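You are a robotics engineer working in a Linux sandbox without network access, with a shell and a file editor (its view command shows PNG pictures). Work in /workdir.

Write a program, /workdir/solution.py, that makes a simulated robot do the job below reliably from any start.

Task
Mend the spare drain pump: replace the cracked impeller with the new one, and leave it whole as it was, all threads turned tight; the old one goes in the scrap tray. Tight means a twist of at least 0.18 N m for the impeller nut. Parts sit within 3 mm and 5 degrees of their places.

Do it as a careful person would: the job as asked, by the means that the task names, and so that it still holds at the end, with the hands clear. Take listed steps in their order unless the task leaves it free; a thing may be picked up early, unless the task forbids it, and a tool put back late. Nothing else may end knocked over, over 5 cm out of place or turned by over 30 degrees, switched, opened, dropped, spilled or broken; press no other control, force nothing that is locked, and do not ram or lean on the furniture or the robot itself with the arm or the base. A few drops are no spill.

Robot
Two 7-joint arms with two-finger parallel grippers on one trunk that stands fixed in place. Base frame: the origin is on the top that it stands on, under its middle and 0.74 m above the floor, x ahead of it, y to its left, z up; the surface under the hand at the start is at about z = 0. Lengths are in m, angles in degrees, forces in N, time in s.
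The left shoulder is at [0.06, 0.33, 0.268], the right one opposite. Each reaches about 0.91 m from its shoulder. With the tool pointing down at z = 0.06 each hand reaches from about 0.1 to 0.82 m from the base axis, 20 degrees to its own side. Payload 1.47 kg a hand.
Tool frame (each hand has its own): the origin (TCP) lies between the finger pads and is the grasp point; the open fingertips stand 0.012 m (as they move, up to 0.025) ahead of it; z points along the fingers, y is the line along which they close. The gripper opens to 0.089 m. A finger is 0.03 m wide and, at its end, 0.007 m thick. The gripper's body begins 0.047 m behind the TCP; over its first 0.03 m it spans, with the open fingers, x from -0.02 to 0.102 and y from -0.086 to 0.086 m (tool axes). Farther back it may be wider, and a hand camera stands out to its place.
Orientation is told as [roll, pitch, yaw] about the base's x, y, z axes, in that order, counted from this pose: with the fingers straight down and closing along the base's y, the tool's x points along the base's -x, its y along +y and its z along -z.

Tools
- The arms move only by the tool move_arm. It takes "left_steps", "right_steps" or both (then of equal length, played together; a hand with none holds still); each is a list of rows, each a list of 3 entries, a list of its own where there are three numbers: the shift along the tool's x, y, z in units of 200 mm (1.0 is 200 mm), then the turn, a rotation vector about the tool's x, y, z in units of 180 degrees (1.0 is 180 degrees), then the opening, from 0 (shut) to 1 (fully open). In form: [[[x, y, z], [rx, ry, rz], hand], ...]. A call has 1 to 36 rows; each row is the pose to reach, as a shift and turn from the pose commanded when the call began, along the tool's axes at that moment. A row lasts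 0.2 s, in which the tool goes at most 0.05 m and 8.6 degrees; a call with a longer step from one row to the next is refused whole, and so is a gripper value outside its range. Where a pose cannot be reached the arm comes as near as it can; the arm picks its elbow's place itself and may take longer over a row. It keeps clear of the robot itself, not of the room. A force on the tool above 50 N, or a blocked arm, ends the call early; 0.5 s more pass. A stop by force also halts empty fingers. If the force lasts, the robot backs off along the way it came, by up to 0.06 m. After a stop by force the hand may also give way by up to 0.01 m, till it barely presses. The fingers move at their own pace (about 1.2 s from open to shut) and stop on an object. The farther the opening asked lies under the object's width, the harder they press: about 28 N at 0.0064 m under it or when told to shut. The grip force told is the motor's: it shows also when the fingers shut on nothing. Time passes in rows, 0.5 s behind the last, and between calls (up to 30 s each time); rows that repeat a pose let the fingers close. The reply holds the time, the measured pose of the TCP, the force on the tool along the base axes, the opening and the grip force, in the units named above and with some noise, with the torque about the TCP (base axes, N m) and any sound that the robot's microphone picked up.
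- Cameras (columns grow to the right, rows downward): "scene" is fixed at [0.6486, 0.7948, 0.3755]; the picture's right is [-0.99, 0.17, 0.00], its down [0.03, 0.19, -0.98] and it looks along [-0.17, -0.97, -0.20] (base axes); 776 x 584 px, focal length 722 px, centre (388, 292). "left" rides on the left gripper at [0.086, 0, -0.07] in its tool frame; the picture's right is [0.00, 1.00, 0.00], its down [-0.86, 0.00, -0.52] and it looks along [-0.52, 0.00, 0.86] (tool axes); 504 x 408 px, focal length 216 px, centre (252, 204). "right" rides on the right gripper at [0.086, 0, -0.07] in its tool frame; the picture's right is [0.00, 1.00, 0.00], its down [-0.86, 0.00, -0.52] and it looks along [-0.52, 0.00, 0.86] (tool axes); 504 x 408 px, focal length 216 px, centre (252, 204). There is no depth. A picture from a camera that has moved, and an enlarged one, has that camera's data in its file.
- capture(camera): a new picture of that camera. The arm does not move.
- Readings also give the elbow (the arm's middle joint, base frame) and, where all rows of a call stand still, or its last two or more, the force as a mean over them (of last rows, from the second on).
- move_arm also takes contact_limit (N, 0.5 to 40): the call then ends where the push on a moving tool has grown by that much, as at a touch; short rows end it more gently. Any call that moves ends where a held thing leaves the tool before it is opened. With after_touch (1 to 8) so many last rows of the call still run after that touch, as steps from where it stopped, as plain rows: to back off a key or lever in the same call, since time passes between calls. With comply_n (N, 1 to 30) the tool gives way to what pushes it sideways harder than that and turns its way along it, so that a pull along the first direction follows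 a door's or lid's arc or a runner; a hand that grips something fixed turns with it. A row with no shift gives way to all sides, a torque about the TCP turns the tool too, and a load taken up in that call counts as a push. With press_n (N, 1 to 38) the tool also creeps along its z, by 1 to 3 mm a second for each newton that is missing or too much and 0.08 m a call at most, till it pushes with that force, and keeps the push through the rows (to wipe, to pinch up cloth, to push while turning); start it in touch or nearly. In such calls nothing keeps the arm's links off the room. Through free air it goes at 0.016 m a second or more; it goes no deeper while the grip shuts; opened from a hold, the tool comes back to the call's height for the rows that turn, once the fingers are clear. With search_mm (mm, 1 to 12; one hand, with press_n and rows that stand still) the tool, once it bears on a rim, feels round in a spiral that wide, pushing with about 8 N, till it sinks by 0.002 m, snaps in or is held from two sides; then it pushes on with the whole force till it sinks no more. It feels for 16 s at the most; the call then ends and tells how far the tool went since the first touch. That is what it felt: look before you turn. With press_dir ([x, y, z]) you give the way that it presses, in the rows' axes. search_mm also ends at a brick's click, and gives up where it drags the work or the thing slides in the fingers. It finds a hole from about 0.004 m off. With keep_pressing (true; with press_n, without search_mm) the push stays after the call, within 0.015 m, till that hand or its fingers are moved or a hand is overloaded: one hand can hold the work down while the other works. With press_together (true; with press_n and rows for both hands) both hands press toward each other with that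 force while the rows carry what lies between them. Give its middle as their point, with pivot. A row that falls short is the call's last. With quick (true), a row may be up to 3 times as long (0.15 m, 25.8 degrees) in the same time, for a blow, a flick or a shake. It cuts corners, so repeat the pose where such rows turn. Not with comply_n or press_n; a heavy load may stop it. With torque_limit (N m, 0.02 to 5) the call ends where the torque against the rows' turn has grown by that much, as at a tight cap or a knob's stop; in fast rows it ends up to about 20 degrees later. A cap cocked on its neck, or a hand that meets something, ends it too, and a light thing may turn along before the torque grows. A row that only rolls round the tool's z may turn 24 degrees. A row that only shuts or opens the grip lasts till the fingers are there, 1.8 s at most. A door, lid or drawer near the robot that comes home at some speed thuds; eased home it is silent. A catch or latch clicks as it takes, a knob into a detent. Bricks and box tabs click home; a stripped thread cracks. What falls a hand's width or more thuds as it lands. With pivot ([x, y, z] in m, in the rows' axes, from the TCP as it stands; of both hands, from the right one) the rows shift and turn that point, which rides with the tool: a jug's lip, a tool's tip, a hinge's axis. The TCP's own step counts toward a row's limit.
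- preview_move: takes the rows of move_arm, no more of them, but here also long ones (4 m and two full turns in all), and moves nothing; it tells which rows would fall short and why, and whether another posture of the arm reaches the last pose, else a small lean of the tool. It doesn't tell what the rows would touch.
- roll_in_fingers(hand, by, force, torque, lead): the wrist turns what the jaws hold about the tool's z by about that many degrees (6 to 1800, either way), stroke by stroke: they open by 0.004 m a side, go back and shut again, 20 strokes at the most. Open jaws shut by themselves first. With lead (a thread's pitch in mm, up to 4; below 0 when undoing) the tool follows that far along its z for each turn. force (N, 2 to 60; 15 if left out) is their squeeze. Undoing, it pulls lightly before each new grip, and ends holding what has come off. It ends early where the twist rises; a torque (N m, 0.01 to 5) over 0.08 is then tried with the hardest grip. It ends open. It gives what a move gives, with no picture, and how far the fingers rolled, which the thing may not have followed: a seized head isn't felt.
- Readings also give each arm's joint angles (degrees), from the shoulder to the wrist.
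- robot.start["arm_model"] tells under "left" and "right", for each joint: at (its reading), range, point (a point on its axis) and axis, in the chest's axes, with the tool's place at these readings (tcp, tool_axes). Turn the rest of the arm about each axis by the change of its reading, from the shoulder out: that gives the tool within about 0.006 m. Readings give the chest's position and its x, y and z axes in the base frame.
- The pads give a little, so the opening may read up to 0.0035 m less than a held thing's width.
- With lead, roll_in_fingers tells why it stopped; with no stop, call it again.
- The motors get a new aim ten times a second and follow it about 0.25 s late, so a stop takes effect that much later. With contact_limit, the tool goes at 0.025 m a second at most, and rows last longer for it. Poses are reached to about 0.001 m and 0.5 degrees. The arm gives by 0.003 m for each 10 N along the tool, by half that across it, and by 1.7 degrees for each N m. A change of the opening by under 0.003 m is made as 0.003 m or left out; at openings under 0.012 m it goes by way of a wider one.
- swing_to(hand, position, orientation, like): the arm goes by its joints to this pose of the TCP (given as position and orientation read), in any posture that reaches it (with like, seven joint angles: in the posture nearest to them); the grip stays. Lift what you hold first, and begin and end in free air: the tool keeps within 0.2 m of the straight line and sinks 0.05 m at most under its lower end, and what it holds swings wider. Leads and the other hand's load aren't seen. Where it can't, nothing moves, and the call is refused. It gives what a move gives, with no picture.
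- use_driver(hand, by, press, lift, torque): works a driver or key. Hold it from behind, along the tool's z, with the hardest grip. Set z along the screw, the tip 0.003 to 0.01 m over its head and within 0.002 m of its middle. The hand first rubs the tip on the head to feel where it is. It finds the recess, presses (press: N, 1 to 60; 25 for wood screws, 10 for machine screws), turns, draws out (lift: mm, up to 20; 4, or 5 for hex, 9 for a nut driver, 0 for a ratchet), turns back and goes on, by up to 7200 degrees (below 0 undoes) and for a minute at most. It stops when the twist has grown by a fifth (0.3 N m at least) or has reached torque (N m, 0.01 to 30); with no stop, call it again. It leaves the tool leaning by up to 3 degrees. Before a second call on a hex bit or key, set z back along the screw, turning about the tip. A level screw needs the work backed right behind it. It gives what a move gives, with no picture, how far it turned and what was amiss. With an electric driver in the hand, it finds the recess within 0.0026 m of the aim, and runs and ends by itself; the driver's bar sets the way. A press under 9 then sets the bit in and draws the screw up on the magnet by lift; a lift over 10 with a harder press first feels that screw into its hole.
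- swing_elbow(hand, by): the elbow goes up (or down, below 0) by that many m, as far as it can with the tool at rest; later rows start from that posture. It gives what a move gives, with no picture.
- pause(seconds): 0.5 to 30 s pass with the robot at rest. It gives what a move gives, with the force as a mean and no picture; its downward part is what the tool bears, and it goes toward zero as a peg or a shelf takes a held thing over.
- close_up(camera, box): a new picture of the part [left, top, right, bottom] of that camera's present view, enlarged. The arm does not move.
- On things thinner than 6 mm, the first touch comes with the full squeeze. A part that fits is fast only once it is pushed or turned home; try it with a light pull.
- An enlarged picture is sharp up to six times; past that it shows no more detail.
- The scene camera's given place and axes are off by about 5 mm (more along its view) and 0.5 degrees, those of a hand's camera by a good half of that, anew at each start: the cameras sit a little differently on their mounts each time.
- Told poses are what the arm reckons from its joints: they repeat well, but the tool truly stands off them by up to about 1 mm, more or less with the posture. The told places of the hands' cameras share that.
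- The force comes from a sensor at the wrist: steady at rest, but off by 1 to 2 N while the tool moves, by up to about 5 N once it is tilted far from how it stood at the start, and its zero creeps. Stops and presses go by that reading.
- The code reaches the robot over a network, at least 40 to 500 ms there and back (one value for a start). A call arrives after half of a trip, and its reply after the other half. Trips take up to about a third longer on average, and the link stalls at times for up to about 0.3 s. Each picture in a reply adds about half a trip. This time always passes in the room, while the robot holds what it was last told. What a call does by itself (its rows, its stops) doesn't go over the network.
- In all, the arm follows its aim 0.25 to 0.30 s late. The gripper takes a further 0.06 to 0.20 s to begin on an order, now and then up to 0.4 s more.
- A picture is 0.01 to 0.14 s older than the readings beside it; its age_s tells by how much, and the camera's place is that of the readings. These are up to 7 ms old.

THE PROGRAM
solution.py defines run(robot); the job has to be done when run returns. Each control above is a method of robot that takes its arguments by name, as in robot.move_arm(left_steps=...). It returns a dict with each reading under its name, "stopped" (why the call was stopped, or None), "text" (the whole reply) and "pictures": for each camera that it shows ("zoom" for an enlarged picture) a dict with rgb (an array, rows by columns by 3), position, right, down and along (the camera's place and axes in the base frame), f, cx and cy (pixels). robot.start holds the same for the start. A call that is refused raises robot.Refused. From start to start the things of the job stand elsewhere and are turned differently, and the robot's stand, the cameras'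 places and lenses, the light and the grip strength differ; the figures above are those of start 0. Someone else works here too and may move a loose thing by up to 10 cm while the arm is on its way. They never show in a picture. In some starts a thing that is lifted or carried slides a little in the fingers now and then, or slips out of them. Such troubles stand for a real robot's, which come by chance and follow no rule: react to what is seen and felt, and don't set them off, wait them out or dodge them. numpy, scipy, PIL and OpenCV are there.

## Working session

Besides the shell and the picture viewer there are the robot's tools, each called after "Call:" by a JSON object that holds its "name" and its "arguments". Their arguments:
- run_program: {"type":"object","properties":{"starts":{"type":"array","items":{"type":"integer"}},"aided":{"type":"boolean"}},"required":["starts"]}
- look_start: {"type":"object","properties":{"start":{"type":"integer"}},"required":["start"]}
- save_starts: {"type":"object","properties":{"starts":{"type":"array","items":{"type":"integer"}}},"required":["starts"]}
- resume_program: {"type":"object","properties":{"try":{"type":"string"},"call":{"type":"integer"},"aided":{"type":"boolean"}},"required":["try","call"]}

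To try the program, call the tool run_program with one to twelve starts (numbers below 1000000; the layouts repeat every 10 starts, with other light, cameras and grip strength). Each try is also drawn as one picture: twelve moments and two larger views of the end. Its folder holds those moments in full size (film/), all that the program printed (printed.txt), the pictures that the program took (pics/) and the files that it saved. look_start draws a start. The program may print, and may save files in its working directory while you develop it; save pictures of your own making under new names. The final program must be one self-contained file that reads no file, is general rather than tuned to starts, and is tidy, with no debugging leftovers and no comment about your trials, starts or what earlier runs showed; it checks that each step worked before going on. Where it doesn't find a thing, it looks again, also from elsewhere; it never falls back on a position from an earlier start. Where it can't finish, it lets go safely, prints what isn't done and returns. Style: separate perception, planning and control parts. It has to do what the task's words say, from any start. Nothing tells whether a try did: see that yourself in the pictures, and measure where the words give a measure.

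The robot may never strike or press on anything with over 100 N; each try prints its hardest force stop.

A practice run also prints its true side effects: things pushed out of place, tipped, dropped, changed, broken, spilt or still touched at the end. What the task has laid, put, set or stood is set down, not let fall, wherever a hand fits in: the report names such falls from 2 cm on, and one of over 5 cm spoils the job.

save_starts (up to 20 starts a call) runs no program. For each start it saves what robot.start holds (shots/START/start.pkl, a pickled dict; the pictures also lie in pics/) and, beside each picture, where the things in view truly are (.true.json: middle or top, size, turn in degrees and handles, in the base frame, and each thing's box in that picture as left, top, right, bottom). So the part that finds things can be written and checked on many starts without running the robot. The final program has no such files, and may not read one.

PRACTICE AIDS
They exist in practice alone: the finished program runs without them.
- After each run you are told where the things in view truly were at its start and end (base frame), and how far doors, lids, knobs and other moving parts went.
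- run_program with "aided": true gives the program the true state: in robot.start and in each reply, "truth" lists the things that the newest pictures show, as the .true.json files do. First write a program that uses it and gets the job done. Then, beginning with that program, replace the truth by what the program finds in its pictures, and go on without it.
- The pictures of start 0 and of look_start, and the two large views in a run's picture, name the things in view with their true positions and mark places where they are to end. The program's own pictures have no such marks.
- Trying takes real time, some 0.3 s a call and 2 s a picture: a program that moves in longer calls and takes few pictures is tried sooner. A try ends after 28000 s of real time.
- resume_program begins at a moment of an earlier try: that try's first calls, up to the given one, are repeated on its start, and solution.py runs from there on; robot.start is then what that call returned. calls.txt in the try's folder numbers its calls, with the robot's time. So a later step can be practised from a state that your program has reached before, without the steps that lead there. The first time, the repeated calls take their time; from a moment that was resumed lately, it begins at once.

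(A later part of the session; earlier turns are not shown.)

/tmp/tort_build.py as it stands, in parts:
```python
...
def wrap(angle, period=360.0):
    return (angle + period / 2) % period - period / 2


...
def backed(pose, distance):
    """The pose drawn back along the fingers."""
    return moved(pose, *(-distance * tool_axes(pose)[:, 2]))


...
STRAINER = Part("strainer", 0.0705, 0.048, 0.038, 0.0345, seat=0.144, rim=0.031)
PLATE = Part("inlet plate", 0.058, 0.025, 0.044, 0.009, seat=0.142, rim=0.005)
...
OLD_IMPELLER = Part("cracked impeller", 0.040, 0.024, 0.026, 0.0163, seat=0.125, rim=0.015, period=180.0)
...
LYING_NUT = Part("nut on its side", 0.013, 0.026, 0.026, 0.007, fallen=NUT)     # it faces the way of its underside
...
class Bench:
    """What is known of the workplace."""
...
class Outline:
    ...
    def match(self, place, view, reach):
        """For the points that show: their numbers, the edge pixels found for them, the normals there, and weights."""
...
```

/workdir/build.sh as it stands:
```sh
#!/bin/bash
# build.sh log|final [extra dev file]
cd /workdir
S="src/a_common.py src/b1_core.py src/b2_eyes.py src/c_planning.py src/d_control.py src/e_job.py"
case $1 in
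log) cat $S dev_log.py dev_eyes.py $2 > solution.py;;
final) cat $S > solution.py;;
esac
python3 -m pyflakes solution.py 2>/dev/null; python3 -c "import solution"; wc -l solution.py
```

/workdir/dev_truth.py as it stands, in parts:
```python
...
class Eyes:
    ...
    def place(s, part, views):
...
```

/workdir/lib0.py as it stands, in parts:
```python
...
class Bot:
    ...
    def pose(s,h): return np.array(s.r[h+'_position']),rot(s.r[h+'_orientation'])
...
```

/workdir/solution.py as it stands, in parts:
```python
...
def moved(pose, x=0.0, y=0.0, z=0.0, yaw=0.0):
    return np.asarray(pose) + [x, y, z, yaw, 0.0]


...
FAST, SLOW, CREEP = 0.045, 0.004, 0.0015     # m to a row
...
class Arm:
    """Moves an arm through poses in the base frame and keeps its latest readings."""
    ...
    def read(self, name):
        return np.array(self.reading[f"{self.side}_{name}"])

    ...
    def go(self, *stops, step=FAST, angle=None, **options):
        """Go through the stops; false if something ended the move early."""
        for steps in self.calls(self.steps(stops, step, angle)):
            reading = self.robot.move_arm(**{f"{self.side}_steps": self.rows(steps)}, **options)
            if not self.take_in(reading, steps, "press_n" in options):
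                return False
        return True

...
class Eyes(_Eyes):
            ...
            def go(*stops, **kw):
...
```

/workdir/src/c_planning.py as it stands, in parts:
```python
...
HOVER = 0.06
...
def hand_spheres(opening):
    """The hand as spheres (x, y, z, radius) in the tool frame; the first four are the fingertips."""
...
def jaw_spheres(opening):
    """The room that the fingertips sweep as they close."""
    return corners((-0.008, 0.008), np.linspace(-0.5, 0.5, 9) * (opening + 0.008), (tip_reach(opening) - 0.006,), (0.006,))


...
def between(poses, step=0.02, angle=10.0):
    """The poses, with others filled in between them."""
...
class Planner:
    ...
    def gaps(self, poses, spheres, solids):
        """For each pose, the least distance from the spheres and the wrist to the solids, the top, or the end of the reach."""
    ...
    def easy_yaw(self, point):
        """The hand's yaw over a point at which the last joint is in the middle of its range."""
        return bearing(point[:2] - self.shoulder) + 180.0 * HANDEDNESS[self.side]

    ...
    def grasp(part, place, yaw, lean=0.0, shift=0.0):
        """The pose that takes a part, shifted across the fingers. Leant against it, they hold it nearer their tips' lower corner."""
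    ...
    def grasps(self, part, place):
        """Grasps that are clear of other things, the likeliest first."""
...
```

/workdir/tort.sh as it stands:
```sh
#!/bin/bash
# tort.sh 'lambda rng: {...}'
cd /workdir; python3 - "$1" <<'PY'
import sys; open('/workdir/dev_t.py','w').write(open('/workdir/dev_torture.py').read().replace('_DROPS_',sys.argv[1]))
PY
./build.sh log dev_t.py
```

```bash
cd /workdir && grep -n '^31[0-6] ' runs/062_start174/log.txt | cut -c1-520; sed -n 308,316p runs/062_start174/calls.txt; grep -h sight runs/062_start174/log.txt | grep '\[' | cut -c1-200; grep -l 'passed its limit' runs/*/log.txt | head -30
```

```text
270:310 583.8 l travel<_drop_travel<bring 14 p 0.1313 0.0283 0.2195 o 0.0 0.0 -136.8 F 0.1 0.1 0.2 Tz 0.0 w 0.0256 g 28.0 q 53 -34 21 147 12 66 108 ez 0.54 | 
272:312 584.8 l bring<start_nut<fit_nut 1 p 0.1311 0.029 0.1937 o 0.0 0.0 -136.8 F 0.3 0.4 -0.4 Tz -0.02 w 0.0256 g 28.0 q 53 -32 22 150 13 61 108 ez 0.54 | 
273:313 587.1 l lower<start_nut<fit_nut 11 contact=4 p 0.1292 0.0303 0.1837 o -0.1 0.1 -136.9 F -2.4 1.5 -0.5 Tz -0.01 w 0.0252 g 28.1 q 53 -32 23 152 14 59 108 ez 0.54 | stopped in row 9 (left hand): the force on the tool passed its limit at 50 N (the readings are from after the 
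274:314 594.3 l start_nut<fit_nut<_attempt 33 torque_=0.2 p 0.1304 0.0302 0.1832 o 0.2 0.1 -16.6 F -2.1 5.3 2.8 Tz 0.02 w 0.0252 g 27.8 q 99 -31 -21 152 -13 59 -109 ez 0.54 | 
275:315 595.1 l is_nut_held_down<start_nut<fit_nut 1 p 0.1304 0.0303 0.1832 o 0.1 0.0 -16.6 F -2.7 -3.6 -7.7 Tz 0.02 w 0.0252 g 28.2 q 99 -32 -21 152 -13 59 -109 ez 0.54 | 
276:316 600.2 l regrip<run_down_nut<fit_nut 14 p 0.1303 0.0308 0.1793 o -0.3 -0.1 -137.0 F -5.1 5.3 3.2 Tz -0.01 w 0.0248 g 27.8 q 52 -32 23 152 14 58 108 ez 0.54 | 
308 579.4 s close_up
309 579.6 s preview_move
310 583.8 s move_arm
311 583.9 s close_up
312 584.8 s move_arm
313 587.1 s move_arm
314 594.3 s move_arm
315 595.1 s move_arm
316 600.2 s move_arm
      sight [  0.1304   0.0298   0.     180.3343] [ 0.0017  0.0016  0.0028  0.0015 -0.0023 -0.0009] err [ 0.4 -0.2 -0. ] 0.3 tilt 0
      sight [  0.1305   0.0297   0.     179.9596] [ 0.0019  0.0013  0.0027  0.0018 -0.0019 -0.0004] err [ 0.  -0.3 -0.5] -0.0 tilt 0
runs/027_start61/log.txt
runs/031_start58/log.txt
runs/037_start98/log.txt
runs/062_start174/log.txt
```

```bash
cd /workdir && grep -h -B3 -A1 'passed its limit' runs/027_start61/log.txt runs/031_start58/log.txt runs/037_start98/log.txt | cut -c1-330; grep -h 'lower<start_nut' runs/03[6-9]*/log.txt runs/059*/log.txt runs/062*/log.txt | awk '{for(i=1;i<=NF;i++) if($i=="p"){p=$(i+1)" "$(i+2)" "$(i+3)} else if($i=="F"){f=$(i+1)" "$(i+2)" "$(i+3)}; print p, "F", f, $(NF-12), $(NF-11)}' | head -70
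cat > dev_play.py <<'EOF'


def run(robot):
    arm = Arm(robot, "left")
    arm.opening = 0.0
    top = arm.pose.copy()
    print("top", top)
    for k in range(14):
        arm.go(moved(arm.pose, z=-0.001), step=CREEP, contact_limit=4)
        r = arm.reading
        print(k, arm.read("position"), arm.read("wrist_force"), arm.read("ft_torque"), arm.width, (r["stopped"] or "")[:150], [l for l in r["text"].splitlines() if l.startswith(("heard", "stopped in"))][:1] and r["text"].splitlines()[-1][:100])
EOF
cat src/*.py dev_play.py > solution.py; python3 -c "import solution"
```

```text
134 211.1 l regrip<undo_nut<take 14 p 0.1302 0.0802 0.183 o -0.4 0.1 -14.2 F -1.0 -3.1 0.2 Tz -0.01 w 0.0252 g 27.7 q 82 -42 -7 160 -5 62 -115 ez 0.52 | 
135 214.1 l is_nut_held_down<undo_nut<take 12 p 0.1294 0.0801 0.1838 o 0.0 -0.7 -134.2 F -4.2 -4.0 -3.9 Tz -0.02 w 0.0252 g 27.6 q 28 -55 41 158 35 73 89 ez 0.47 | 
136 219.2 l regrip<undo_nut<take 14 p 0.1298 0.0804 0.1829 o -0.3 0.3 -14.0 F -0.8 -4.4 -0.2 Tz -0.01 w 0.0252 g 27.9 q 82 -42 -7 160 -5 62 -115 ez 0.52 | 
137 221.7 l is_nut_held_down<undo_nut<take 12 p 0.1293 0.0802 0.1856 o 0.6 -0.2 143.0 F 2.7 1.7 -0.3 Tz 0.0 w 0.0252 g 27.5 q 46 -47 26 159 21 66 18 ez 0.5 | stopped in row 10 (left hand): the force on the tool passed its limit at 50 N (the readings are from after the
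138 223.3 l undo_nut<take<_drop 5 contact=5 p 0.1284 0.0795 0.1919 o 0.1 -0.1 143.0 F 0.3 0.3 -0.5 Tz 0.0 w 0.0252 g 28.4 q 45 -47 26 158 21 68 19 ez 0.5 | 
--
198 369.9 l grip<pick<take 6 contact=5 p 0.1289 0.0304 0.1735 o 0.1 -12.1 -57.1 F 0.1 1.0 0.1 Tz -0.03 w 0.0483 g 0.2 q 92 -39 -12 162 -18 46 -144 ez 0.53 | 
199 371.5 l grip<pick<take 1 p 0.1299 0.0298 0.1772 o -0.1 -12.1 -57.0 F 3.1 3.3 5.9 Tz -0.06 w 0.0054 g 27.8 q 92 -40 -13 162 -18 47 -145 ez 0.53 | 
200 373.1 l lift<pick<take 5 p 0.1299 0.0298 0.1772 o -0.1 -12.1 -57.0 F 6.7 -16.3 -27.2 Tz -0.02 w 0.0054 g 28.1 q 92 -40 -13 162 -18 47 -145 ez 0.53 | 
201 374.0 l lift<pick<take 1 p 0.1288 0.0311 0.1796 o 0.0 -12.0 -57.1 F 0.0 0.4 -0.1 Tz -0.02 w 0.0054 g 28.1 q 92 -40 -12 162 -18 48 -145 ez 0.53 | stopped in row 1 (left hand): the force on the tool passed its limit at 54 N (the readings are from after the 
203 377.1 l travel<_drop_travel<set_down 31 p 0.1425 0.0564 0.2098 o -0.3 -6.8 -44.0 F 0.1 1.1 0.2 Tz -0.03 w 0.0 g 21.0 q 88 -43 -12 157 -13 61 -138 ez 0.52 | stopped in row 4 (left hand): the held thing left the tool; the commanded pose is now the measured one
--
 62 85.2 l grip<pick<remove 3 p 0.1295 0.0287 0.1978 o -0.2 0.0 63.1 F -0.1 0.3 -0.4 Tz 0.0 w 0.0659 g 0.0 q 69 -31 7 150 4 60 -43 ez 0.55 | 
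 63 87.0 l grip<pick<remove 6 contact=5 p 0.1298 0.0294 0.174 o -0.2 0.1 63.1 F -0.2 0.1 0.2 Tz 0.0 w 0.0659 g 0.1 q 69 -29 8 153 4 56 -44 ez 0.55 | 
 64 89.0 l grip<pick<remove 1 p 0.1298 0.0295 0.1741 o -0.2 0.1 63.1 F -0.2 0.1 0.0 Tz 0.01 w 0.0441 g 26.9 q 69 -29 8 153 4 56 -44 ez 0.55 | 
 65 90.8 l lift<pick<remove 5 p 0.1298 0.0294 0.1893 o 0.2 -0.1 63.1 F -0.2 0.4 -0.1 Tz -0.01 w 0.0445 g 0.0 q 69 -30 7 151 4 59 -44 ez 0.55 | stopped in row 5 (left hand): the force on the tool passed its limit at 50 N (the readings are from after the 
      hold [0.0001 0.     0.0459] 114.2 0.0 change [0.0001 0.     0.0137] -1.0 [np.float64(0.76)] true None
0.1292 0.0792 0.1831 F 0.7 -0.3 0.4 tool changed
0.1296 0.0799 0.1829 F 0.0 0.5 -0.3 tool changed
0.1296 0.0797 0.1831 F -0.1 -0.3 0.3 tool changed
0.1297 0.0298 0.1827 F 0.6 0.0 0.4 tool changed
0.1294 0.0794 0.1829 F 0.1 0.1 0.2 tool changed
0.13 0.0797 0.1829 F -0.1 0.0 0.3 tool changed
0.131 0.0302 0.1831 F 0.2 0.1 0.9 tool changed
0.1299 0.0799 0.1832 F 0.1 0.1 0.5 tool changed
0.4214 -0.1314 0.182 F -0.4 -0.3 0.2 tool changed
0.4211 -0.1309 0.1826 F 0.9 -0.4 0.7 the tool
0.1294 0.0797 0.1833 F 0.4 -0.1 0.6 tool changed
0.1298 0.0802 0.1827 F 0.7 0.2 0.4 tool changed
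0.1301 0.0801 0.1867 F 0.2 -0.2 -0.4 tool changed
0.1299 0.0797 0.1825 F 0.3 0.5 -0.1 tool changed
0.1297 0.0795 0.1832 F 0.5 -0.1 0.8 tool changed
0.1296 0.0285 0.1834 F -0.4 -0.7 0.2 tool changed
0.1295 0.0801 0.1827 F 0.2 0.0 0.9 tool changed
0.13 0.0803 0.1858 F 0.0 0.0 0.4 tool changed
0.1294 0.0793 0.1825 F 1.0 0.6 -0.5 tool changed
0.129 0.0286 0.1825 F -0.3 1.1 -0.3 tool changed
0.1294 0.0794 0.183 F -0.1 0.7 0.1 tool changed
0.1294 0.0799 0.1826 F 0.1 -0.3 0.5 tool changed
0.1299 0.0803 0.1826 F -0.1 -0.1 0.4 tool changed
0.1301 0.0797 0.1829 F 0.2 0.0 0.5 tool changed
0.1293 0.0297 0.1826 F 0.5 -0.1 0.9 tool changed
0.129 0.0794 0.1826 F 0.7 0.2 0.1 tool changed
0.1294 0.0797 0.1832 F -0.4 -0.3 0.3 tool changed
0.1303 0.0301 0.1833 F -0.4 0.3 0.2 tool changed
0.1295 0.0798 0.1828 F 0.4 0.2 0.2 tool changed
0.4206 -0.1301 0.1827 F 0.0 -0.1 0.3 the tool
0.1291 0.08 0.1825 F 0.2 -0.2 0.4 tool changed
0.1303 0.0801 0.1831 F -0.3 0.4 -0.2 tool changed
0.1295 0.0802 0.1828 F 0.2 -0.1 0.5 tool changed
0.1301 0.0301 0.1824 F -0.3 0.1 0.1 tool changed
0.1294 0.0792 0.1836 F 0.1 0.2 0.8 tool changed
0.1297 0.0798 0.1852 F -0.1 -0.3 0.2 tool changed
0.1297 0.0798 0.1828 F 0.1 -0.6 0.4 tool changed
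0.1299 0.0297 0.1836 F 0.4 0.3 0.1 tool changed
0.1305 0.0806 0.184 F 0.4 0.2 0.2 tool changed
0.4206 -0.1297 0.1831 F -0.5 0.1 1.0 the tool
0.1293 0.0799 0.1825 F 0.5 0.4 0.4 tool changed
0.1298 0.0808 0.1836 F 0.5 0.0 -0.3 tool changed
0.1302 0.0803 0.1838 F -0.1 -0.4 0.0 tool changed
0.1291 0.0798 0.1826 F 0.3 -0.1 0.1 tool changed
0.1298 0.0792 0.1834 F 0.0 -0.1 0.8 tool changed
0.4214 -0.1308 0.1821 F 0.1 0.1 0.2 pose now
0.1298 0.0798 0.1829 F -0.8 0.5 0.2 tool changed
0.1305 0.0803 0.183 F -1.0 0.1 0.6 tool changed
0.1298 0.0291 0.1843 F 0.6 0.8 -0.4 tool changed
0.129 0.0783 0.1831 F 0.1 0.0 0.4 tool changed
0.1295 0.0797 0.1859 F 0.4 0.4 0.4 tool changed
0.1292 0.0295 0.1824 F 0.6 -0.4 0.7 tool changed
0.13 0.08 0.1835 F -0.3 -0.1 0.5 tool changed
0.4208 -0.1311 0.1828 F -0.6 0.0 -0.6 tool changed
0.1298 0.0803 0.1831 F 0.5 -0.9 0.1 tool changed
0.1302 0.0792 0.1847 F -1.3 1.5 -0.3 tool changed
0.1292 0.0303 0.1837 F -2.4 1.5 -0.5 tool passed
0.4206 -0.1304 0.1835 F 0.0 -0.2 0.2 the tool
0.1291 0.0784 0.1818 F 0.3 -0.2 0.3 tool changed
0.1305 0.0803 0.1834 F -0.2 -0.4 -0.1 tool changed
0.42 -0.1302 0.1824 F -0.4 -0.1 0.3 the tool
0.1303 0.0803 0.1835 F 0.0 -0.5 0.2 tool changed
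0.1299 0.0796 0.1836 F -0.1 0.2 -0.2 tool changed
0.1299 0.0301 0.186 F 0.4 -0.1 0.2 tool changed
```

Call:
{"name": "resume_program", "arguments": {"try": "062_start174", "call": 312, "aided": true}}

```text
start 174: the program ran to its end; ended at 597 s after 14 calls; force stops 0; side effects: pm nut is still touched; picture: runs/063_start174/film.png
truly, at the start (base frame, m): new impeller middle [0.003, -0.203, 0.012], turned 77.0 degrees; inlet plate middle [0.126, 0.03, 0.155], turned -90.0 degrees; pump strainer middle [0.13, 0.03, 0.168], turned -90.0 degrees; scrap tray inside top [0.205, -0.215, 0.004], turned -105.0 degrees; drain pump leaflet middle [0.433, -0.209, 0.133], turned -85.0 degrees
truly, at the end (base frame, m): new impeller middle [0.13, 0.03, 0.137], turned -90.0 degrees; pump strainer middle [0.33, 0.12, 0.024], turned -50.0 degrees; cracked impeller middle [0.205, -0.214, 0.016], turned -86.0 degrees; scrap tray inside top [0.205, -0.215, 0.004], turned -105.0 degrees; scrap tray middle [0.205, -0.215, 0.014], turned -105.0 degrees; drain pump leaflet middle [0.433, -0.209, 0.133], turned -85.0 degrees
top [ 1.309e-01  2.910e-02  1.937e-01 -1.368e+02  0.000e+00]
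0 [0.131  0.0293 0.1922] [0.1 0.4 0.2] [-0.05  0.01 -0.01] 0.0256  []
1 [0.1301 0.0288 0.1923] [0.1 0.4 0.1] [-0.07  0.01 -0.01] 0.0256  []
2 [0.1311 0.0293 0.1909] [0.2 0.4 0.1] [-0.06  0.02 -0.01] 0.0256  []
3 [0.1307 0.0293 0.1896] [0.  0.3 0.3] [-0.04  0.01  0.  ] 0.0256  []
4 [0.1303 0.0291 0.1885] [0.  0.3 0.4] [-0.03 -0.01 -0.01] 0.0256  []
5 [0.1304 0.0292 0.1884] [0.  0.3 0.4] [-0.03 -0.01 -0.01] 0.0256  []
6 [0.1306 0.029  0.1868] [-0.1  0.5  0.3] [-0.06 -0.01 -0.01] 0.0256  []
7 [0.1307 0.029  0.1854] [-0.1  0.3  0.3] [-0.04  0.   -0.01] 0.0256  []
8 [0.1296 0.03   0.1831] [-4.1  2.   1.6] [-0.01  0.03 -0.02] 0.0252 stopped in row 1 (left hand): the force on the tool changed by as much as was asked; the commanded pose now lies on the row's line, as far along as th stopped in row 1 (left hand): the force on the tool changed by as much as was asked; the commanded p
9 [0.1297 0.03   0.1831] [-4.6  2.9  3.7] [0.02 0.06 0.  ] 0.0252  []
10 [0.1297 0.03   0.1831] [-4.9  4.1  6. ] [ 0.07  0.1  -0.01] 0.0252  []
11 [0.1297 0.03   0.1831] [-5.1  5.4  8.3] [ 0.1   0.13 -0.02] 0.0252  []
12 [0.1297 0.03   0.183 ] [-5.5  6.6 10.6] [ 0.14  0.15 -0.03] 0.0252  []
13 [0.1297 0.03   0.183 ] [-5.7  7.9 12.9] [ 0.17  0.19 -0.02] 0.0252  []
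```

```bash
cd /workdir && ./tort.sh 'lambda rng: {NUT: (int(rng.integers(1,3)), rng.uniform(0.12,0.22))}'
```

```text
2087 solution.py
```

Call:
{"name": "run_program", "arguments": {"starts": [171,184], "aided": true}}

```text
start 171: the program ran to its end; ended at 495 s after 232 calls; force stops 0; side effects: none; picture: runs/064_start171/film.png
truly, at the start (base frame, m): new impeller middle [0.05, -0.121, 0.012], turned -70.0 degrees; pump strainer middle [0.13, 0.08, 0.168], turned -90.0 degrees; scrap tray inside top [0.23, -0.119, 0.004], turned -82.0 degrees; drain pump leaflet middle [0.452, -0.12, 0.133], turned -97.0 degrees; scrap tray middle [0.23, -0.119, 0.014], turned -82.0 degrees
truly, at the end (base frame, m): new impeller middle [0.13, 0.08, 0.137], turned -88.0 degrees; inlet plate middle [0.511, 0.206, 0.013], turned 10.0 degrees; impeller nut middle [0.254, -0.025, 0.013], turned 108.0 degrees; pump strainer middle [0.331, 0.209, 0.024], turned -40.0 degrees; cracked impeller middle [0.231, -0.119, 0.016], turned -54.0 degrees; scrap tray inside top [0.23, -0.12, 0.004], turned -82.0 degrees
sight_strainer 15 !! plan {'impeller nut': (2, 0.13090007038643547)}
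fit_nut 176 !! drop impeller nut d 0.13 z 0.22
fit_nut 180 Trouble: the impeller nut slipped from the fingers.
fit_nut 191 Trouble: no fitting pose is in reach.
withdraw 232 Not done: tighten the nut; put back the inlet plate; put back the strainer.

start 184: the program ran to its end; ended at 658 s after 281 calls; force stops 0; side effects: none; picture: runs/064_start184/film.png
truly, at the start (base frame, m): new impeller middle [0.003, -0.203, 0.012], turned 77.0 degrees; inlet plate middle [0.126, 0.03, 0.155], turned -90.0 degrees; pump strainer middle [0.13, 0.03, 0.168], turned -90.0 degrees; scrap tray inside top [0.205, -0.215, 0.004], turned -105.0 degrees; drain pump leaflet middle [0.433, -0.209, 0.133], turned -85.0 degrees
truly, at the end (base frame, m): new impeller middle [0.13, 0.03, 0.137], turned -87.0 degrees; inlet plate middle [0.125, 0.031, 0.155], turned -90.0 degrees; impeller nut middle [0.13, 0.03, 0.157], turned -157.0 degrees; pump strainer middle [0.13, 0.03, 0.168], turned -89.0 degrees; cracked impeller middle [0.202, -0.214, 0.016], turned -57.0 degrees; scrap tray inside top [0.205, -0.215, 0.004], turned -105.0 degrees
sight_strainer 15 !! plan {'impeller nut': (2, 0.200255007593167)}
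strainer_off 36 Trouble: the strainer slipped from the fingers.
fit_nut 166 !! drop impeller nut d 0.22 z 0.22
fit_nut 170 Trouble: the impeller nut slipped from the fingers.
withdraw 281 The pump is mended.
```

```bash
cd /workdir && for s in 171 184; do echo "#### $s"; grep bench runs/064_start$s/log.txt; awk '/^!! drop/{f=1} /start_nut/{if(f && /lower/)exit} f{print; n++} n>60{exit}' runs/064_start$s/log.txt | cut -c1-200; done
```

```text
#### 171
      bench True [  0.1286   0.0779   0.     180.678 ] [ 0.23 -0.12  0.    7.5 ] [  0.452  -0.126   0.    174.   ] [ 0.0466 -0.1267  0.     20.4632]
!! drop impeller nut d 0.13 z 0.22
179 376.7 l travel<_drop_travel<bring 13 p 0.2028 0.072 0.2187 o 0.2 0.3 -174.6 F 0.4 0.7 -1.1 Tz 0.02 w 0.0566 g 0.0 q 21 -43 34 149 24 70 44 ez 0.51 |  heard: thud
180 378.7 l check_grip<travel<_drop_travel 2 p 0.2027 0.0715 0.2593 o 0.1 0.2 -174.7 F 0.6 0.4 -0.9 Tz 0.01 w 0.0889 g 0.1 q 20 -44 32 143 22 77 45 ez 0.51 | 
Trouble: the impeller nut slipped from the fingers.
      suspects impeller nut [ 0.256 -0.028  0.003  0.   ] [0.172 0.192 0.003 0.   ] [0.1298 0.06   0.155  0.    ] true ([0.254, -0.025, 0.013], 90)
      measure nut on its side [ 0.2532 -0.0268  0.     19.0808] 0.64 err [-0.8 -1.8 -0. ] 1.1 tilt 90
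      measure nut on its side [  0.1659   0.1847   0.0149 276.6282   0.       0.    ] 0.27 err [-88.1 209.7  14.9] -101.4 tilt 90
      measure impeller nut [  0.1481   0.0615   0.1673 260.0513   0.3405   0.5502] 0.36 err [-105.8   86.4  161.8] -117.9 tilt 90
186 405.2 l travel<_drop_travel<search 11 p 0.2029 0.0709 0.2997 o 0.0 -0.1 118.8 F 0.7 0.8 -0.7 Tz 0.01 w 0.0889 g 0.1 q 37 -38 18 137 11 80 -12 ez 0.53 | 
      suspects impeller nut [ 0.256 -0.028  0.003  0.   ] [0.2018 0.128  0.149  0.    ] [ 0.136 -0.004  0.003  0.   ] true ([0.254, -0.025, 0.013], 90)
      measure nut on its side [ 0.2527 -0.0268  0.     19.845 ] 0.59 err [-1.3 -1.8  0. ] 1.8 tilt 90
190 420.6 l regain_posture<travel<_drop_travel 12 p 0.441 0.3292 0.2989 o 0.2 -0.3 179.8 F 0.1 0.7 -1.1 Tz 0.01 w 0.0889 g 0.1 q 7 -19 -6 124 -2 75 2 ez 0.56 | 
191 422.9 l swing<unwind<regain_posture 0 p 0.4405 0.3295 0.42 o 0.1 0.1 -179.7 F 0.4 0.7 -0.7 Tz 0.01 w 0.0889 g 0.0 q 0 -16 0 102 0 94 0 ez 0.56 | 
Trouble: no fitting pose is in reach.
      suspects impeller nut [ 0.26  -0.028  0.003  0.   ] [ 0.248 -0.04   0.003  0.   ] [0.1618 0.04   0.155  0.    ] true ([0.254, -0.025, 0.013], 90)
      measure nut on its side [ 0.2544 -0.0288  0.     18.5768] 0.78 err [ 0.4 -3.8  0. ] 0.6 tilt 90
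195 430.6 l regain_posture<travel<_drop_travel 7 p 0.4393 0.3303 0.3 o 0.1 0.1 -179.7 F 0.5 0.9 -0.7 Tz 0.01 w 0.0889 g 0.0 q 0 -19 0 125 0 75 0 ez 0.56 | 
196 432.2 l swing<unwind<regain_posture 0 p 0.4402 0.3296 0.4202 o 0.1 0.2 -179.7 F 0.5 1.1 -0.7 Tz 0.0 w 0.0889 g 0.0 q 0 -16 0 102 0 94 0 ez 0.56 | 
Trouble: no fitting pose is in reach.
      suspects impeller nut [ 0.256 -0.028  0.003  0.   ] [0.1818 0.048  0.155  0.    ] [0.1578 0.036  0.149  0.    ] true ([0.254, -0.025, 0.013], 90)
      measure nut on its side [ 0.2543 -0.0285  0.     18.3816] 0.79 err [ 0.3 -3.5  0. ] 0.4 tilt 90
200 439.9 l regain_posture<travel<_drop_travel 7 p 0.4397 0.3301 0.2997 o -0.3 -0.4 -179.7 F 0.4 0.5 -0.5 Tz 0.02 w 0.0889 g 0.0 q 0 -19 0 124 0 75 0 ez 0.56 | 
201 441.5 l swing<unwind<regain_posture 0 p 0.4402 0.33 0.4202 o 0.2 0.0 -179.7 F 0.5 0.7 -0.4 Tz 0.01 w 0.0889 g 0.0 q 0 -16 0 102 0 94 0 ez 0.56 | 
Trouble: no fitting pose is in reach.
      suspects impeller nut [ 0.26  -0.028  0.003  0.   ] [ 0.248 -0.04   0.003  0.   ] [0.1538 0.036  0.149  0.    ] true ([0.254, -0.025, 0.013], 90)
      measure nut on its side [ 0.254  -0.0289  0.     19.0017] 0.78 err [ 0.  -3.9  0. ] 1.0 tilt 90
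205 447.8 l regain_posture<travel<_drop_travel 7 p 0.4403 0.3306 0.2997 o -0.3 -0.3 179.8 F 0.2 0.7 -0.6 Tz 0.02 w 0.0889 g 0.0 q 0 -19 0 124 0 75 0 ez 0.56 | 
206 449.4 l swing<unwind<regain_posture 0 p 0.4404 0.3295 0.4194 o -0.2 -0.1 179.7 F 0.4 0.6 -1.0 Tz 0.01 w 0.0889 g 0.0 q 0 -16 0 102 0 94 0 ez 0.56 | 
Trouble: no fitting pose is in reach.
      suspects impeller nut [ 0.26  -0.028  0.003  0.   ] [ 0.248 -0.04   0.003  0.   ] [0.1498 0.036  0.149  0.    ] true ([0.254, -0.025, 0.013], 90)
      measure nut on its side [ 0.2542 -0.0292  0.     19.2833] 0.8 err [ 0.2 -4.2  0. ] 1.3 tilt 90
210 456.9 l regain_posture<travel<_drop_travel 7 p 0.4404 0.3302 0.3006 o 0.3 0.1 -179.7 F 0.4 0.3 -1.1 Tz 0.01 w 0.0889 g 0.1 q 0 -19 0 124 0 75 0 ez 0.56 | 
211 458.5 l swing<unwind<regain_posture 0 p 0.4401 0.3295 0.4199 o 0.0 -0.1 -179.8 F 0.1 0.6 -0.8 Tz 0.0 w 0.0889 g 0.0 q 0 -16 0 102 0 94 0 ez 0.56 | 
Trouble: no fitting pose is in reach.
      suspects impeller nut [ 0.26  -0.028  0.003  0.   ] [0.1618 0.044  0.155  0.    ] [0.1538 0.036  0.149  0.    ] true ([0.254, -0.025, 0.013], 90)
      measure nut on its side [ 0.2544 -0.0288  0.     18.7688] 0.79 err [ 0.4 -3.8 -0. ] 0.8 tilt 90
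215 464.9 l regain_posture<travel<_drop_travel 7 p 0.4397 0.3308 0.2996 o 0.0 0.0 -179.8 F 0.1 0.9 -0.9 Tz 0.03 w 0.0889 g 0.1 q 0 -19 0 125 0 75 0 ez 0.56 | 
216 466.6 l swing<unwind<regain_posture 0 p 0.4404 0.3296 0.4206 o 0.0 0.2 -179.8 F 0.2 0.6 -1.1 Tz 0.0 w 0.0889 g 0.0 q 0 -16 0 102 0 94 0 ez 0.56 | 
Trouble: no fitting pose is in reach.
      suspects impeller nut [ 0.26  -0.028  0.003  0.   ] [0.1698 0.04   0.149  0.    ] [0.1858 0.056  0.155  0.    ] true ([0.254, -0.025, 0.013], 90)
      measure nut on its side [ 0.2544 -0.0285  0.     18.9128] 0.78 err [ 0.4 -3.5 -0. ] 0.9 tilt 90
220 474.4 l regain_posture<travel<_drop_travel 7 p 0.4392 0.3301 0.2991 o 0.1 -0.3 -179.8 F 0.5 0.5 -0.8 Tz 0.01 w 0.0889 g 0.0 q 0 -19 0 124 0 75 0 ez 0.56 | 
221 476.1 l swing<unwind<regain_posture 0 p 0.4402 0.3298 0.4196 o 0.1 -0.2 -179.8 F 0.3 0.3 -1.0 Tz 0.01 w 0.0889 g 0.0 q 0 -16 0 102 0 94 0 ez 0.56 | 
Trouble: no fitting pose is in reach.
      suspects impeller nut [ 0.26  -0.028  0.003  0.   ] [0.1498 0.036  0.149  0.    ] [0.1618 0.04   0.155  0.    ] true ([0.254, -0.025, 0.013], 90)
      measure nut on its side [ 0.2538 -0.0289  0.     18.6961] 0.8 err [-0.2 -3.9  0. ] 0.7 tilt 90
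225 483.0 l regain_posture<travel<_drop_travel 7 p 0.4404 0.3304 0.3004 o 0.0 0.2 -179.8 F 0.2 0.5 -0.8 Tz 0.02 w 0.0889 g 0.1 q 0 -19 0 124 0 75 0 ez 0.56 | 
226 484.6 l swing<unwind<regain_posture 0 p 0.44 0.3298 0.4201 o 0.0 0.4 -179.8 F 0.3 0.6 -1.3 Tz 0.0 w 0.0889 g 0.0 q 0 -17 0 102 0 94 0 ez 0.56 | 
Trouble: no fitting pose is in reach.
      suspects impeller nut [ 0.26  -0.028  0.003  0.   ] [ 0.24  -0.04   0.003  0.   ] [0.1698 0.04   0.149  0.    ] true ([0.254, -0.025, 0.013], 90)
      measure nut on its side [ 0.2543 -0.0288  0.     18.8292] 0.8 err [ 0.3 -3.8  0. ] 0.8 tilt 90
230 491.6 l regain_posture<travel<_drop_travel 7 p 0.439 0.3301 0.2997 o 0.1 -0.3 -179.8 F 0.1 0.3 -1.3 Tz 0.01 w 0.0889 g 0.0 q 0 -19 0 124 0 75 0 ez 0.56 | 
231 493.2 l swing<unwind<regain_posture 0 p 0.4394 0.3302 0.42 o 0.1 -0.1 -179.8 F 0.5 0.4 -0.9 Tz 0.0 w 0.0889 g 0.0 q 0 -16 0 102 0 94 0 ez 0.56 | 
Trouble: no fitting pose is in reach.
=== withdraw call 231 t 493.2
232 494.8 l withdraw<_attempt<_run_code 3 p 0.4393 0.33 0.4198 o 0.0 0.3 -179.8 F 0.3 0.6 -1.3 Tz 0.01 w 0.0889 g 0.1 q 0 -17 0 102 0 94 0 ez 0.56 | 
Not done: tighten the nut; put back the inlet plate; put back the strainer.
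#### 184
      bench True [  0.1293   0.0314   0.     180.0128] [  0.2025  -0.2125   0.     165.    ] [  0.431  -0.21    0.    186.   ] [ 0.0027 -0.201   0.     49.7306]
!! drop impeller nut d 0.22 z 0.22
169 370.1 l travel<_drop_travel<bring 14 p 0.1642 0.0394 0.2192 o 0.3 -0.1 -144.0 F 0.1 0.2 0.2 Tz 0.01 w 0.0562 g 0.0 q 45 -35 22 147 14 66 94 ez 0.54 |  heard: thud
170 372.0 l check_grip<travel<_drop_travel 2 p 0.1653 0.0406 0.2593 o 0.2 -0.1 -143.5 F -0.1 0.2 0.3 Tz 0.0 w 0.0889 g 0.1 q 44 -36 21 142 13 73 94 ez 0.53 | 
Trouble: the impeller nut slipped from the fingers.
      suspects impeller nut [0.236 0.188 0.003 0.   ] [ 0.248 -0.452  0.003  0.   ] [ 0.104 -0.556  0.003  0.   ] true ([0.235, 0.189, 0.008], 180)
      measure upturned nut [  0.2348   0.1899   0.     293.1313] 0.85 err [-0.2  0.9 -0.5] 74.1 tilt 180
174 385.2 l travel<_drop_travel<approach 31 p 0.2438 0.2484 0.0687 o 0.2 48.1 81.3 F -1.3 1.8 0.6 Tz 0.15 w 0.0889 g 0.1 q 42 -80 -101 171 -51 65 -83 ez 0.31 | 
175 387.8 l raise_elbow<travel<_drop_travel 0 p 0.244 0.2487 0.0688 o 0.1 47.9 81.3 F -1.5 1.7 0.6 Tz 0.16 w 0.0889 g 0.0 q 21 -22 -44 173 34 53 -144 ez 0.55 |  left hand out of reach, approached as f
      measure upturned nut [  0.2346   0.188    0.     293.1293] 0.9 err [-0.4 -1.  -0.5] 74.1 tilt 180
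177 395.1 l grip<pick<take 3 p 0.2401 0.221 0.0443 o 0.3 47.9 81.4 F -1.1 1.7 0.5 Tz 0.13 w 0.0479 g 0.0 q 33 -15 -46 174 50 47 -153 ez 0.56 | 
178 397.3 l grip<pick<take 6 contact=5 p 0.2373 0.2031 0.0286 o 0.3 47.9 81.4 F -1.3 1.9 0.6 Tz 0.14 w 0.0479 g 0.1 q 41 -8 -45 173 64 47 -161 ez 0.56 | 
179 399.0 l grip<pick<take 1 p 0.2372 0.2031 0.0285 o 0.3 47.9 81.4 F -1.2 1.9 0.8 Tz 0.13 w 0.0251 g 27.7 q 41 -8 -45 173 64 47 -161 ez 0.56 | 
180 401.4 l lift<pick<take 4 p 0.2366 0.2031 0.044 o -0.2 47.9 81.2 F -1.2 1.7 -0.2 Tz 0.13 w 0.0251 g 27.8 q 49 -22 -59 176 46 39 -147 ez 0.55 | 
181 402.5 l lift<pick<take 1 p 0.2393 0.2209 0.0603 o -0.1 47.9 81.2 F -1.2 1.6 0.1 Tz 0.12 w 0.0251 g 27.9 q 36 -27 -54 176 34 44 -140 ez 0.54 | 
183 413.1 l travel<_drop_travel<set_down 22 p 0.501 0.15 0.089 o 0.2 -23.7 157.9 F 0.3 -1.4 -1.4 Tz -0.02 w 0.0251 g 27.9 q 33 30 -13 99 6 76 -5 ez 0.5 | 
184 414.5 l set_down<set_aside<take 1 p 0.4785 0.1594 0.0523 o 0.2 -23.7 157.8 F 0.4 -1.4 -1.8 Tz -0.01 w 0.0251 g 28.3 q 34 29 -13 107 6 68 -5 ez 0.5 | 
185 416.7 l lower<set_down<set_aside 7 contact=4 p 0.479 0.1591 0.0347 o -0.1 -24.1 157.9 F 0.0 -1.4 -1.0 Tz -0.04 w 0.0251 g 27.7 q 33 32 -12 107 7 67 -5 ez 0.49 | stopped in row 7 (left hand): the f
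186 418.7 l release<set_down<set_aside 3 p 0.5008 0.1509 0.0896 o -0.1 -24.1 157.9 F 0.0 -1.3 -1.4 Tz -0.03 w 0.0483 g 0.1 q 33 30 -12 99 6 76 -4 ez 0.5 | 
188 423.7 l travel<_drop_travel<approach 8 p 0.4407 0.1748 0.0908 o -0.1 20.0 157.9 F 0.6 1.7 1.3 Tz -0.14 w 0.0885 g 0.0 q 34 -5 -13 157 -6 8 5 ez 0.56 | 
      measure nut on its side [  0.4681   0.1691   0.     337.7731] 0.78 err [-1.9  1.1  0. ] -0.2 tilt 90
191 429.9 l travel<_drop_travel<approach 3 p 0.4436 0.1785 0.091 o -0.1 19.8 157.9 F 0.5 1.1 1.4 Tz -0.1 w 0.0885 g 0.1 q 34 -5 -14 157 -5 8 3 ez 0.56 | 
      measure nut on its side [  0.4683   0.1693   0.     337.7031] 0.77 err [-1.7  1.3 -0. ] -0.3 tilt 90
193 435.5 l grip<pick<take 3 p 0.4556 0.1748 0.0568 o 0.2 20.2 158.1 F 0.5 1.5 1.2 Tz -0.11 w 0.0483 g 0.1 q 34 5 -10 154 15 1 -12 ez 0.56 | 
194 437.9 l grip<pick<take 7 contact=5 p 0.4631 0.171 0.0344 o 0.0 20.0 157.8 F 0.6 1.4 1.3 Tz -0.11 w 0.0483 g 0.0 q 27 11 -1 152 21 -3 -18 ez 0.55 | 
195 439.9 l grip<pick<take 1 p 0.4628 0.171 0.0345 o 0.1 20.0 157.8 F 0.5 1.3 1.4 Tz -0.11 w 0.0258 g 27.8 q 27 11 -1 152 21 -3 -18 ez 0.55 | 
196 441.6 l lift<pick<take 4 p 0.4626 0.1717 0.0511 o 0.1 20.0 157.8 F 0.6 1.4 0.7 Tz -0.11 w 0.0258 g 28.1 q 33 7 -8 153 17 0 -14 ez 0.55 | 
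197 442.8 l lift<pick<take 1 p 0.4545 0.1748 0.0735 o 0.0 20.0 157.8 F 0.7 0.8 0.6 Tz -0.1 w 0.0258 g 27.2 q 39 1 -17 155 4 4 -4 ez 0.56 | 
199 450.6 l travel<_drop_travel<set_down 7 p 0.4954 0.153 0.0887 o -0.2 -22.1 157.8 F 0.2 -1.7 -1.3 Tz -0.04 w 0.0258 g 28.2 q 40 28 -20 103 9 73 -7 ez 0.5 | 
200 451.8 l set_down<set_aside<take 1 p 0.4746 0.1608 0.0519 o -0.1 -21.9 157.8 F 0.2 -1.6 -1.5 Tz -0.04 w 0.0258 g 27.4 q 40 28 -20 110 9 66 -7 ez 0.5 | 
201 454.1 l lower<set_down<set_aside 8 contact=4 p 0.4746 0.1613 0.0331 o -0.2 -22.0 157.8 F 0.3 -1.5 -1.2 Tz -0.02 w 0.0258 g 28.4 q 40 30 -19 110 10 63 -7 ez 0.5 | stopped in row 7 (left hand): the 
202 456.1 l release<set_down<set_aside 3 p 0.4951 0.1533 0.0892 o -0.2 -22.0 157.9 F 0.2 -1.6 -1.0 Tz -0.04 w 0.0479 g 0.1 q 39 28 -19 103 8 73 -6 ez 0.5 | 
204 460.8 l travel<_drop_travel<approach 8 p 0.4407 0.1755 0.091 o 0.1 20.1 157.8 F 0.9 1.6 1.3 Tz -0.13 w 0.0889 g 0.1 q 41 -5 -21 157 -8 8 5 ez 0.56 | 
      measure impeller nut [  0.4788   0.1613   0.     337.8348] 0.93 err [-0.2  0.3 -0.5] -65.2 tilt 0
207 469.3 l travel<_drop_travel<approach 6 p 0.479 0.1615 0.0883 o 0.1 0.0 158.1 F 0.1 -0.3 0.6 Tz -0.01 w 0.0889 g 0.0 q 42 10 -21 131 5 40 -4 ez 0.55 | 
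      measure impeller nut [  0.4785   0.1613   0.     337.833 ] 0.95 err [-0.5  0.3 -0.5] -65.2 tilt 0
209 477.7 l grip<pick<take 3 p 0.4789 0.1619 0.052 o 0.1 -0.1 158.1 F 0.2 0.0 0.2 Tz -0.01 w 0.0475 g 0.1 q 41 15 -19 132 9 34 -6 ez 0.54 | 
210 479.9 l grip<pick<take 6 contact=5 p 0.4788 0.1607 0.0279 o 0.1 -0.1 158.1 F 0.5 -0.1 0.6 Tz -0.01 w 0.0475 g 0.1 q 42 18 -20 132 12 31 -9 ez 0.53 | 
211 481.6 l grip<pick<take 1 p 0.4787 0.1606 0.0281 o 0.1 0.0 158.1 F 0.3 -0.3 0.8 Tz 0.0 w 0.0258 g 27.4 q 42 18 -20 132 12 31 -9 ez 0.53 | 
212 483.4 l lift<pick<take 4 p 0.4784 0.1616 0.0444 o 0.1 0.0 158.1 F 0.1 -0.2 0.0 Tz 0.0 w 0.0258 g 27.5 q 43 16 -21 132 10 33 -8 ez 0.54 | 
213 484.6 l lift<pick<take 1 p 0.4784 0.1617 0.0682 o 0.1 0.0 158.0 F 0.1 -0.3 -0.2 Tz 0.0 w 0.0258 g 28.3 q 44 12 -22 132 8 37 -6 ez 0.54 | 
      hold [-0.     -0.      0.0273] 179.8 0.0 change [-0.     -0.     -0.0008] 0.0 [np.float64(0.9)] err [-0.6 -0.3  0.4] -65.2 tilt 0
216 489.5 l travel<_drop_travel<bring 14 p 0.1288 0.0311 0.2181 o -0.1 0.3 -136.8 F 0.1 -0.2 -0.3 Tz -0.01 w 0.0258 g 28.2 q 54 -34 20 148 12 66 109 ez 0.54 | 
      hold [ 0.     -0.      0.0275] 179.8 0.0 change [0.     0.     0.0002] 0.0 [np.float64(0.86)] err [-0.1  0.2  0.1] -65.0 tilt 0
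218 491.5 l bring<start_nut<fit_nut 1 p 0.1302 0.0311 0.1939 o 0.0 0.3 -136.9 F 0.1 0.3 -0.1 Tz 0.01 w 0.0258 g 28.2 q 54 -33 21 150 13 61 109 ez 0.54 | 
```

```bash
cd /workdir && cat > t52.py <<'EOF'
from t42 import *
b=Bench(np.array([0.1298,0.08,0,180.]),np.array([0.23,-0.12,0,7.5]),np.array([0.452,-0.126,0,174.]))
b.places={STRAINER:np.array([.331,.209,0,0]),PLATE:np.array([.511,.206,0,0]),OLD_IMPELLER:np.array([.231,-.119,.004,0])}
P=Planner(b,'left'); part=LYING_NUT; place=np.array([0.2544,-0.0288,0,18.6]); b.places[part]=place
print(len(P.grasps(part,place)))
hand,jaws,solids=hand_spheres(part.opening)[4:],jaw_spheres(part.opening),P.solids(part)
easy=P.easy_yaw(place); R=[]
for lean,offset,shift in product((0,12,-12,20,-18,28,-28,38,48),range(-180,181,20),(0,.007,-.007)):
    yaw=easy+offset+wrap(place[3]-easy,20.0); pose=P.grasp(part,place,yaw,lean,shift); hover=backed(pose,HOVER); way=between([pose,hover,moved(hover,z=.12)],.03)
    g1=P.gaps(way,hand,solids).min(); g2=P.gaps(way[:3],jaws,solids).min()+.006
    worst=min((P.gaps(way,hand[k:k+1],[s]).min(),k,j) for k in range(len(hand)) for j,s in enumerate(solids)) if min(g1,g2)>-.004 else None
    R.append((round(min(g1,g2),4),lean,round(wrap(yaw-place[3])),shift,round(g1,4),round(g2,4),worst))
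for r in sorted(R,key=lambda r:-r[0])[:14]: print(r)
EOF
python3 t52.py
```

```text
0
(np.float64(0.0003), 12, 80, 0, np.float64(0.0003), np.float64(0.0032), (np.float64(0.0002882359554194757), 5, 16))
(np.float64(0.0003), -12, -100, 0, np.float64(0.0003), np.float64(0.0032), (np.float64(0.0002882359554194757), 0, 16))
(np.float64(0.0001), 12, -100, 0.007, np.float64(0.0001), np.float64(0.0046), (np.float64(0.00011615663973849229), 0, 9))
(np.float64(0.0001), -12, 80, -0.007, np.float64(0.0001), np.float64(0.0046), (np.float64(0.00011615663973848535), 5, 9))
(np.float64(-0.0006), 38, -40, -0.007, np.float64(0.0024), np.float64(-0.0006), (np.float64(0.0024051536511525817), 0, 16))
(np.float64(-0.0007), -18, 80, -0.007, np.float64(-0.0007), np.float64(0.0048), (np.float64(-0.0006563704738777754), 5, 16))
(np.float64(-0.0008), 20, -40, -0.007, np.float64(-0.0), np.float64(-0.0008), (np.float64(-1.5807586256551612e-05), 0, 16))
(np.float64(-0.0008), -18, 140, 0.007, np.float64(-0.0004), np.float64(-0.0008), (np.float64(-0.00035048991010153303), 5, 16))
(np.float64(-0.0009), 28, -40, -0.007, np.float64(0.0013), np.float64(-0.0009), (np.float64(0.0012527281971851777), 0, 16))
(np.float64(-0.0014), 12, -40, -0.007, np.float64(-0.0014), np.float64(-0.0007), (np.float64(-0.0013910526498043963), 0, 16))
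(np.float64(-0.0014), -12, 140, 0.007, np.float64(-0.0014), np.float64(-0.0007), (np.float64(-0.0013910526498043963), 5, 16))
(np.float64(-0.0014), -18, -100, 0, np.float64(-0.0014), np.float64(0.0041), (np.float64(-0.0013907375150294318), 4, 10))
(np.float64(-0.0015), 20, -100, 0.007, np.float64(-0.0015), np.float64(0.0048), (np.float64(-0.0015078272573726906), 0, 16))
(np.float64(-0.0016), 0, 0, 0.007, np.float64(-0.0014), np.float64(-0.0016), (np.float64(-0.0014484985816735508), 0, 16))
```

```bash
cd /workdir && cat > t53.py <<'EOF'
import glob,re,collections
C=collections.Counter(); n=0
for f in sorted(glob.glob('runs/*/log.txt')):
    L=open(f).read().split('\n')
    if len(L)<150: continue
    n+=1
    for i,l in enumerate(L):
        m=re.match(r'Trouble: the (.*) slipped',l)
        if m and not any(x.startswith('!! drop') for x in L[max(i-4,0):i]):
            prev=[x for x in L[max(i-4,0):i] if x[:4].strip().isdigit() and 'check_grip' not in x.split()[3].split('<')[0]][-1:]
            if not prev: continue
            w=prev[0].split(); k=w.index('p')
            C[m[1],w[3].split('<')[0]]+=1
            if 'nut' in m[1]: print(f[5:18],w[3],w[k+1:k+4],next((x.split('true')[-1] for x in L[i:i+3] if 'suspects' in x),''))
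print(n,C)
EOF
python3 t53.py; grep -h slipped runs/041*/printed.txt runs/051*/printed.txt runs/060*/printed.txt | sort | uniq -c
```

```text
023_start27/l travel<set_down<set_aside ['0.3094', '0.1372', '0.231'] 
025_start42/l travel<bring<start_nut ['0.2275', '0.1148', '0.22']  None
028_start53/l travel<_drop_travel<set_down ['0.331', '0.2017', '0.0991']  ([0.302, 0.138, 0.029], 180)
029_start58/l lift<pick<take ['0.4915', '0.1261', '0.0487'] 
029_start60/l lift<pick<remove ['0.4195', '-0.1302', '0.2073']  ([0.42, -0.13, 0.163], 0)
031_start58/l travel<_drop_travel<set_down ['0.1425', '0.0564', '0.2098']  ([0.162, 0.013, 0.151], 90)
032_start56/l lift<pick<take ['0.2488', '0.0307', '0.07']  ([0.238, -0.005, 0.008], 180)
032_start56/l travel<_drop_travel<bring ['0.49', '0.1146', '0.2036']  None
034_start76/l travel<set_down<set_aside ['0.2063', '0.0517', '0.2315']  None
036_start81/l lift<pick<take ['0.2995', '0.0605', '0.0443']  None
038_start101/ travel<bring<start_nut ['0.2439', '0.0778', '0.219']  None
062_start174/ lift<pick<take ['0.4922', '0.1435', '0.0685']  ([0.498, 0.128, 0.013], 90)
062_start174/ lift<pick<take ['0.496', '0.1325', '0.0733']  ([0.538, 0.106, 0.008], 180)
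062_start174/ travel<_drop_travel<set_down ['0.5568', '0.1045', '0.0673']  None
062_start198/ lift<pick<remove ['0.3305', '0.3019', '0.0497']  ([0.33, 0.305, 0.013], 90)
062_start198/ travel<_drop_travel<set_down ['0.3444', '0.3149', '0.087']  ([0.343, 0.315, 0.008], 0)
062_start198/ travel<_drop_travel<bring ['0.3425', '0.3154', '0.0788']  ([0.359, 0.306, 0.013], 90)
137 Counter({('impeller nut', 'travel'): 10, ('strainer', 'travel'): 7, ('strainer', 'lift'): 7, ('impeller nut', 'lift'): 7, ('inlet plate', 'lift'): 5, ('new impeller', 'lift'): 3, ('inlet plate', 'travel'): 3, ('cracked impeller', 'lift'): 2})
      1 Trouble: the impeller nut slipped from the fingers.
      1 Trouble: the inlet plate slipped from the fingers.
      3 Trouble: the new impeller slipped from the fingers.
      7 Trouble: the strainer slipped from the fingers.
```

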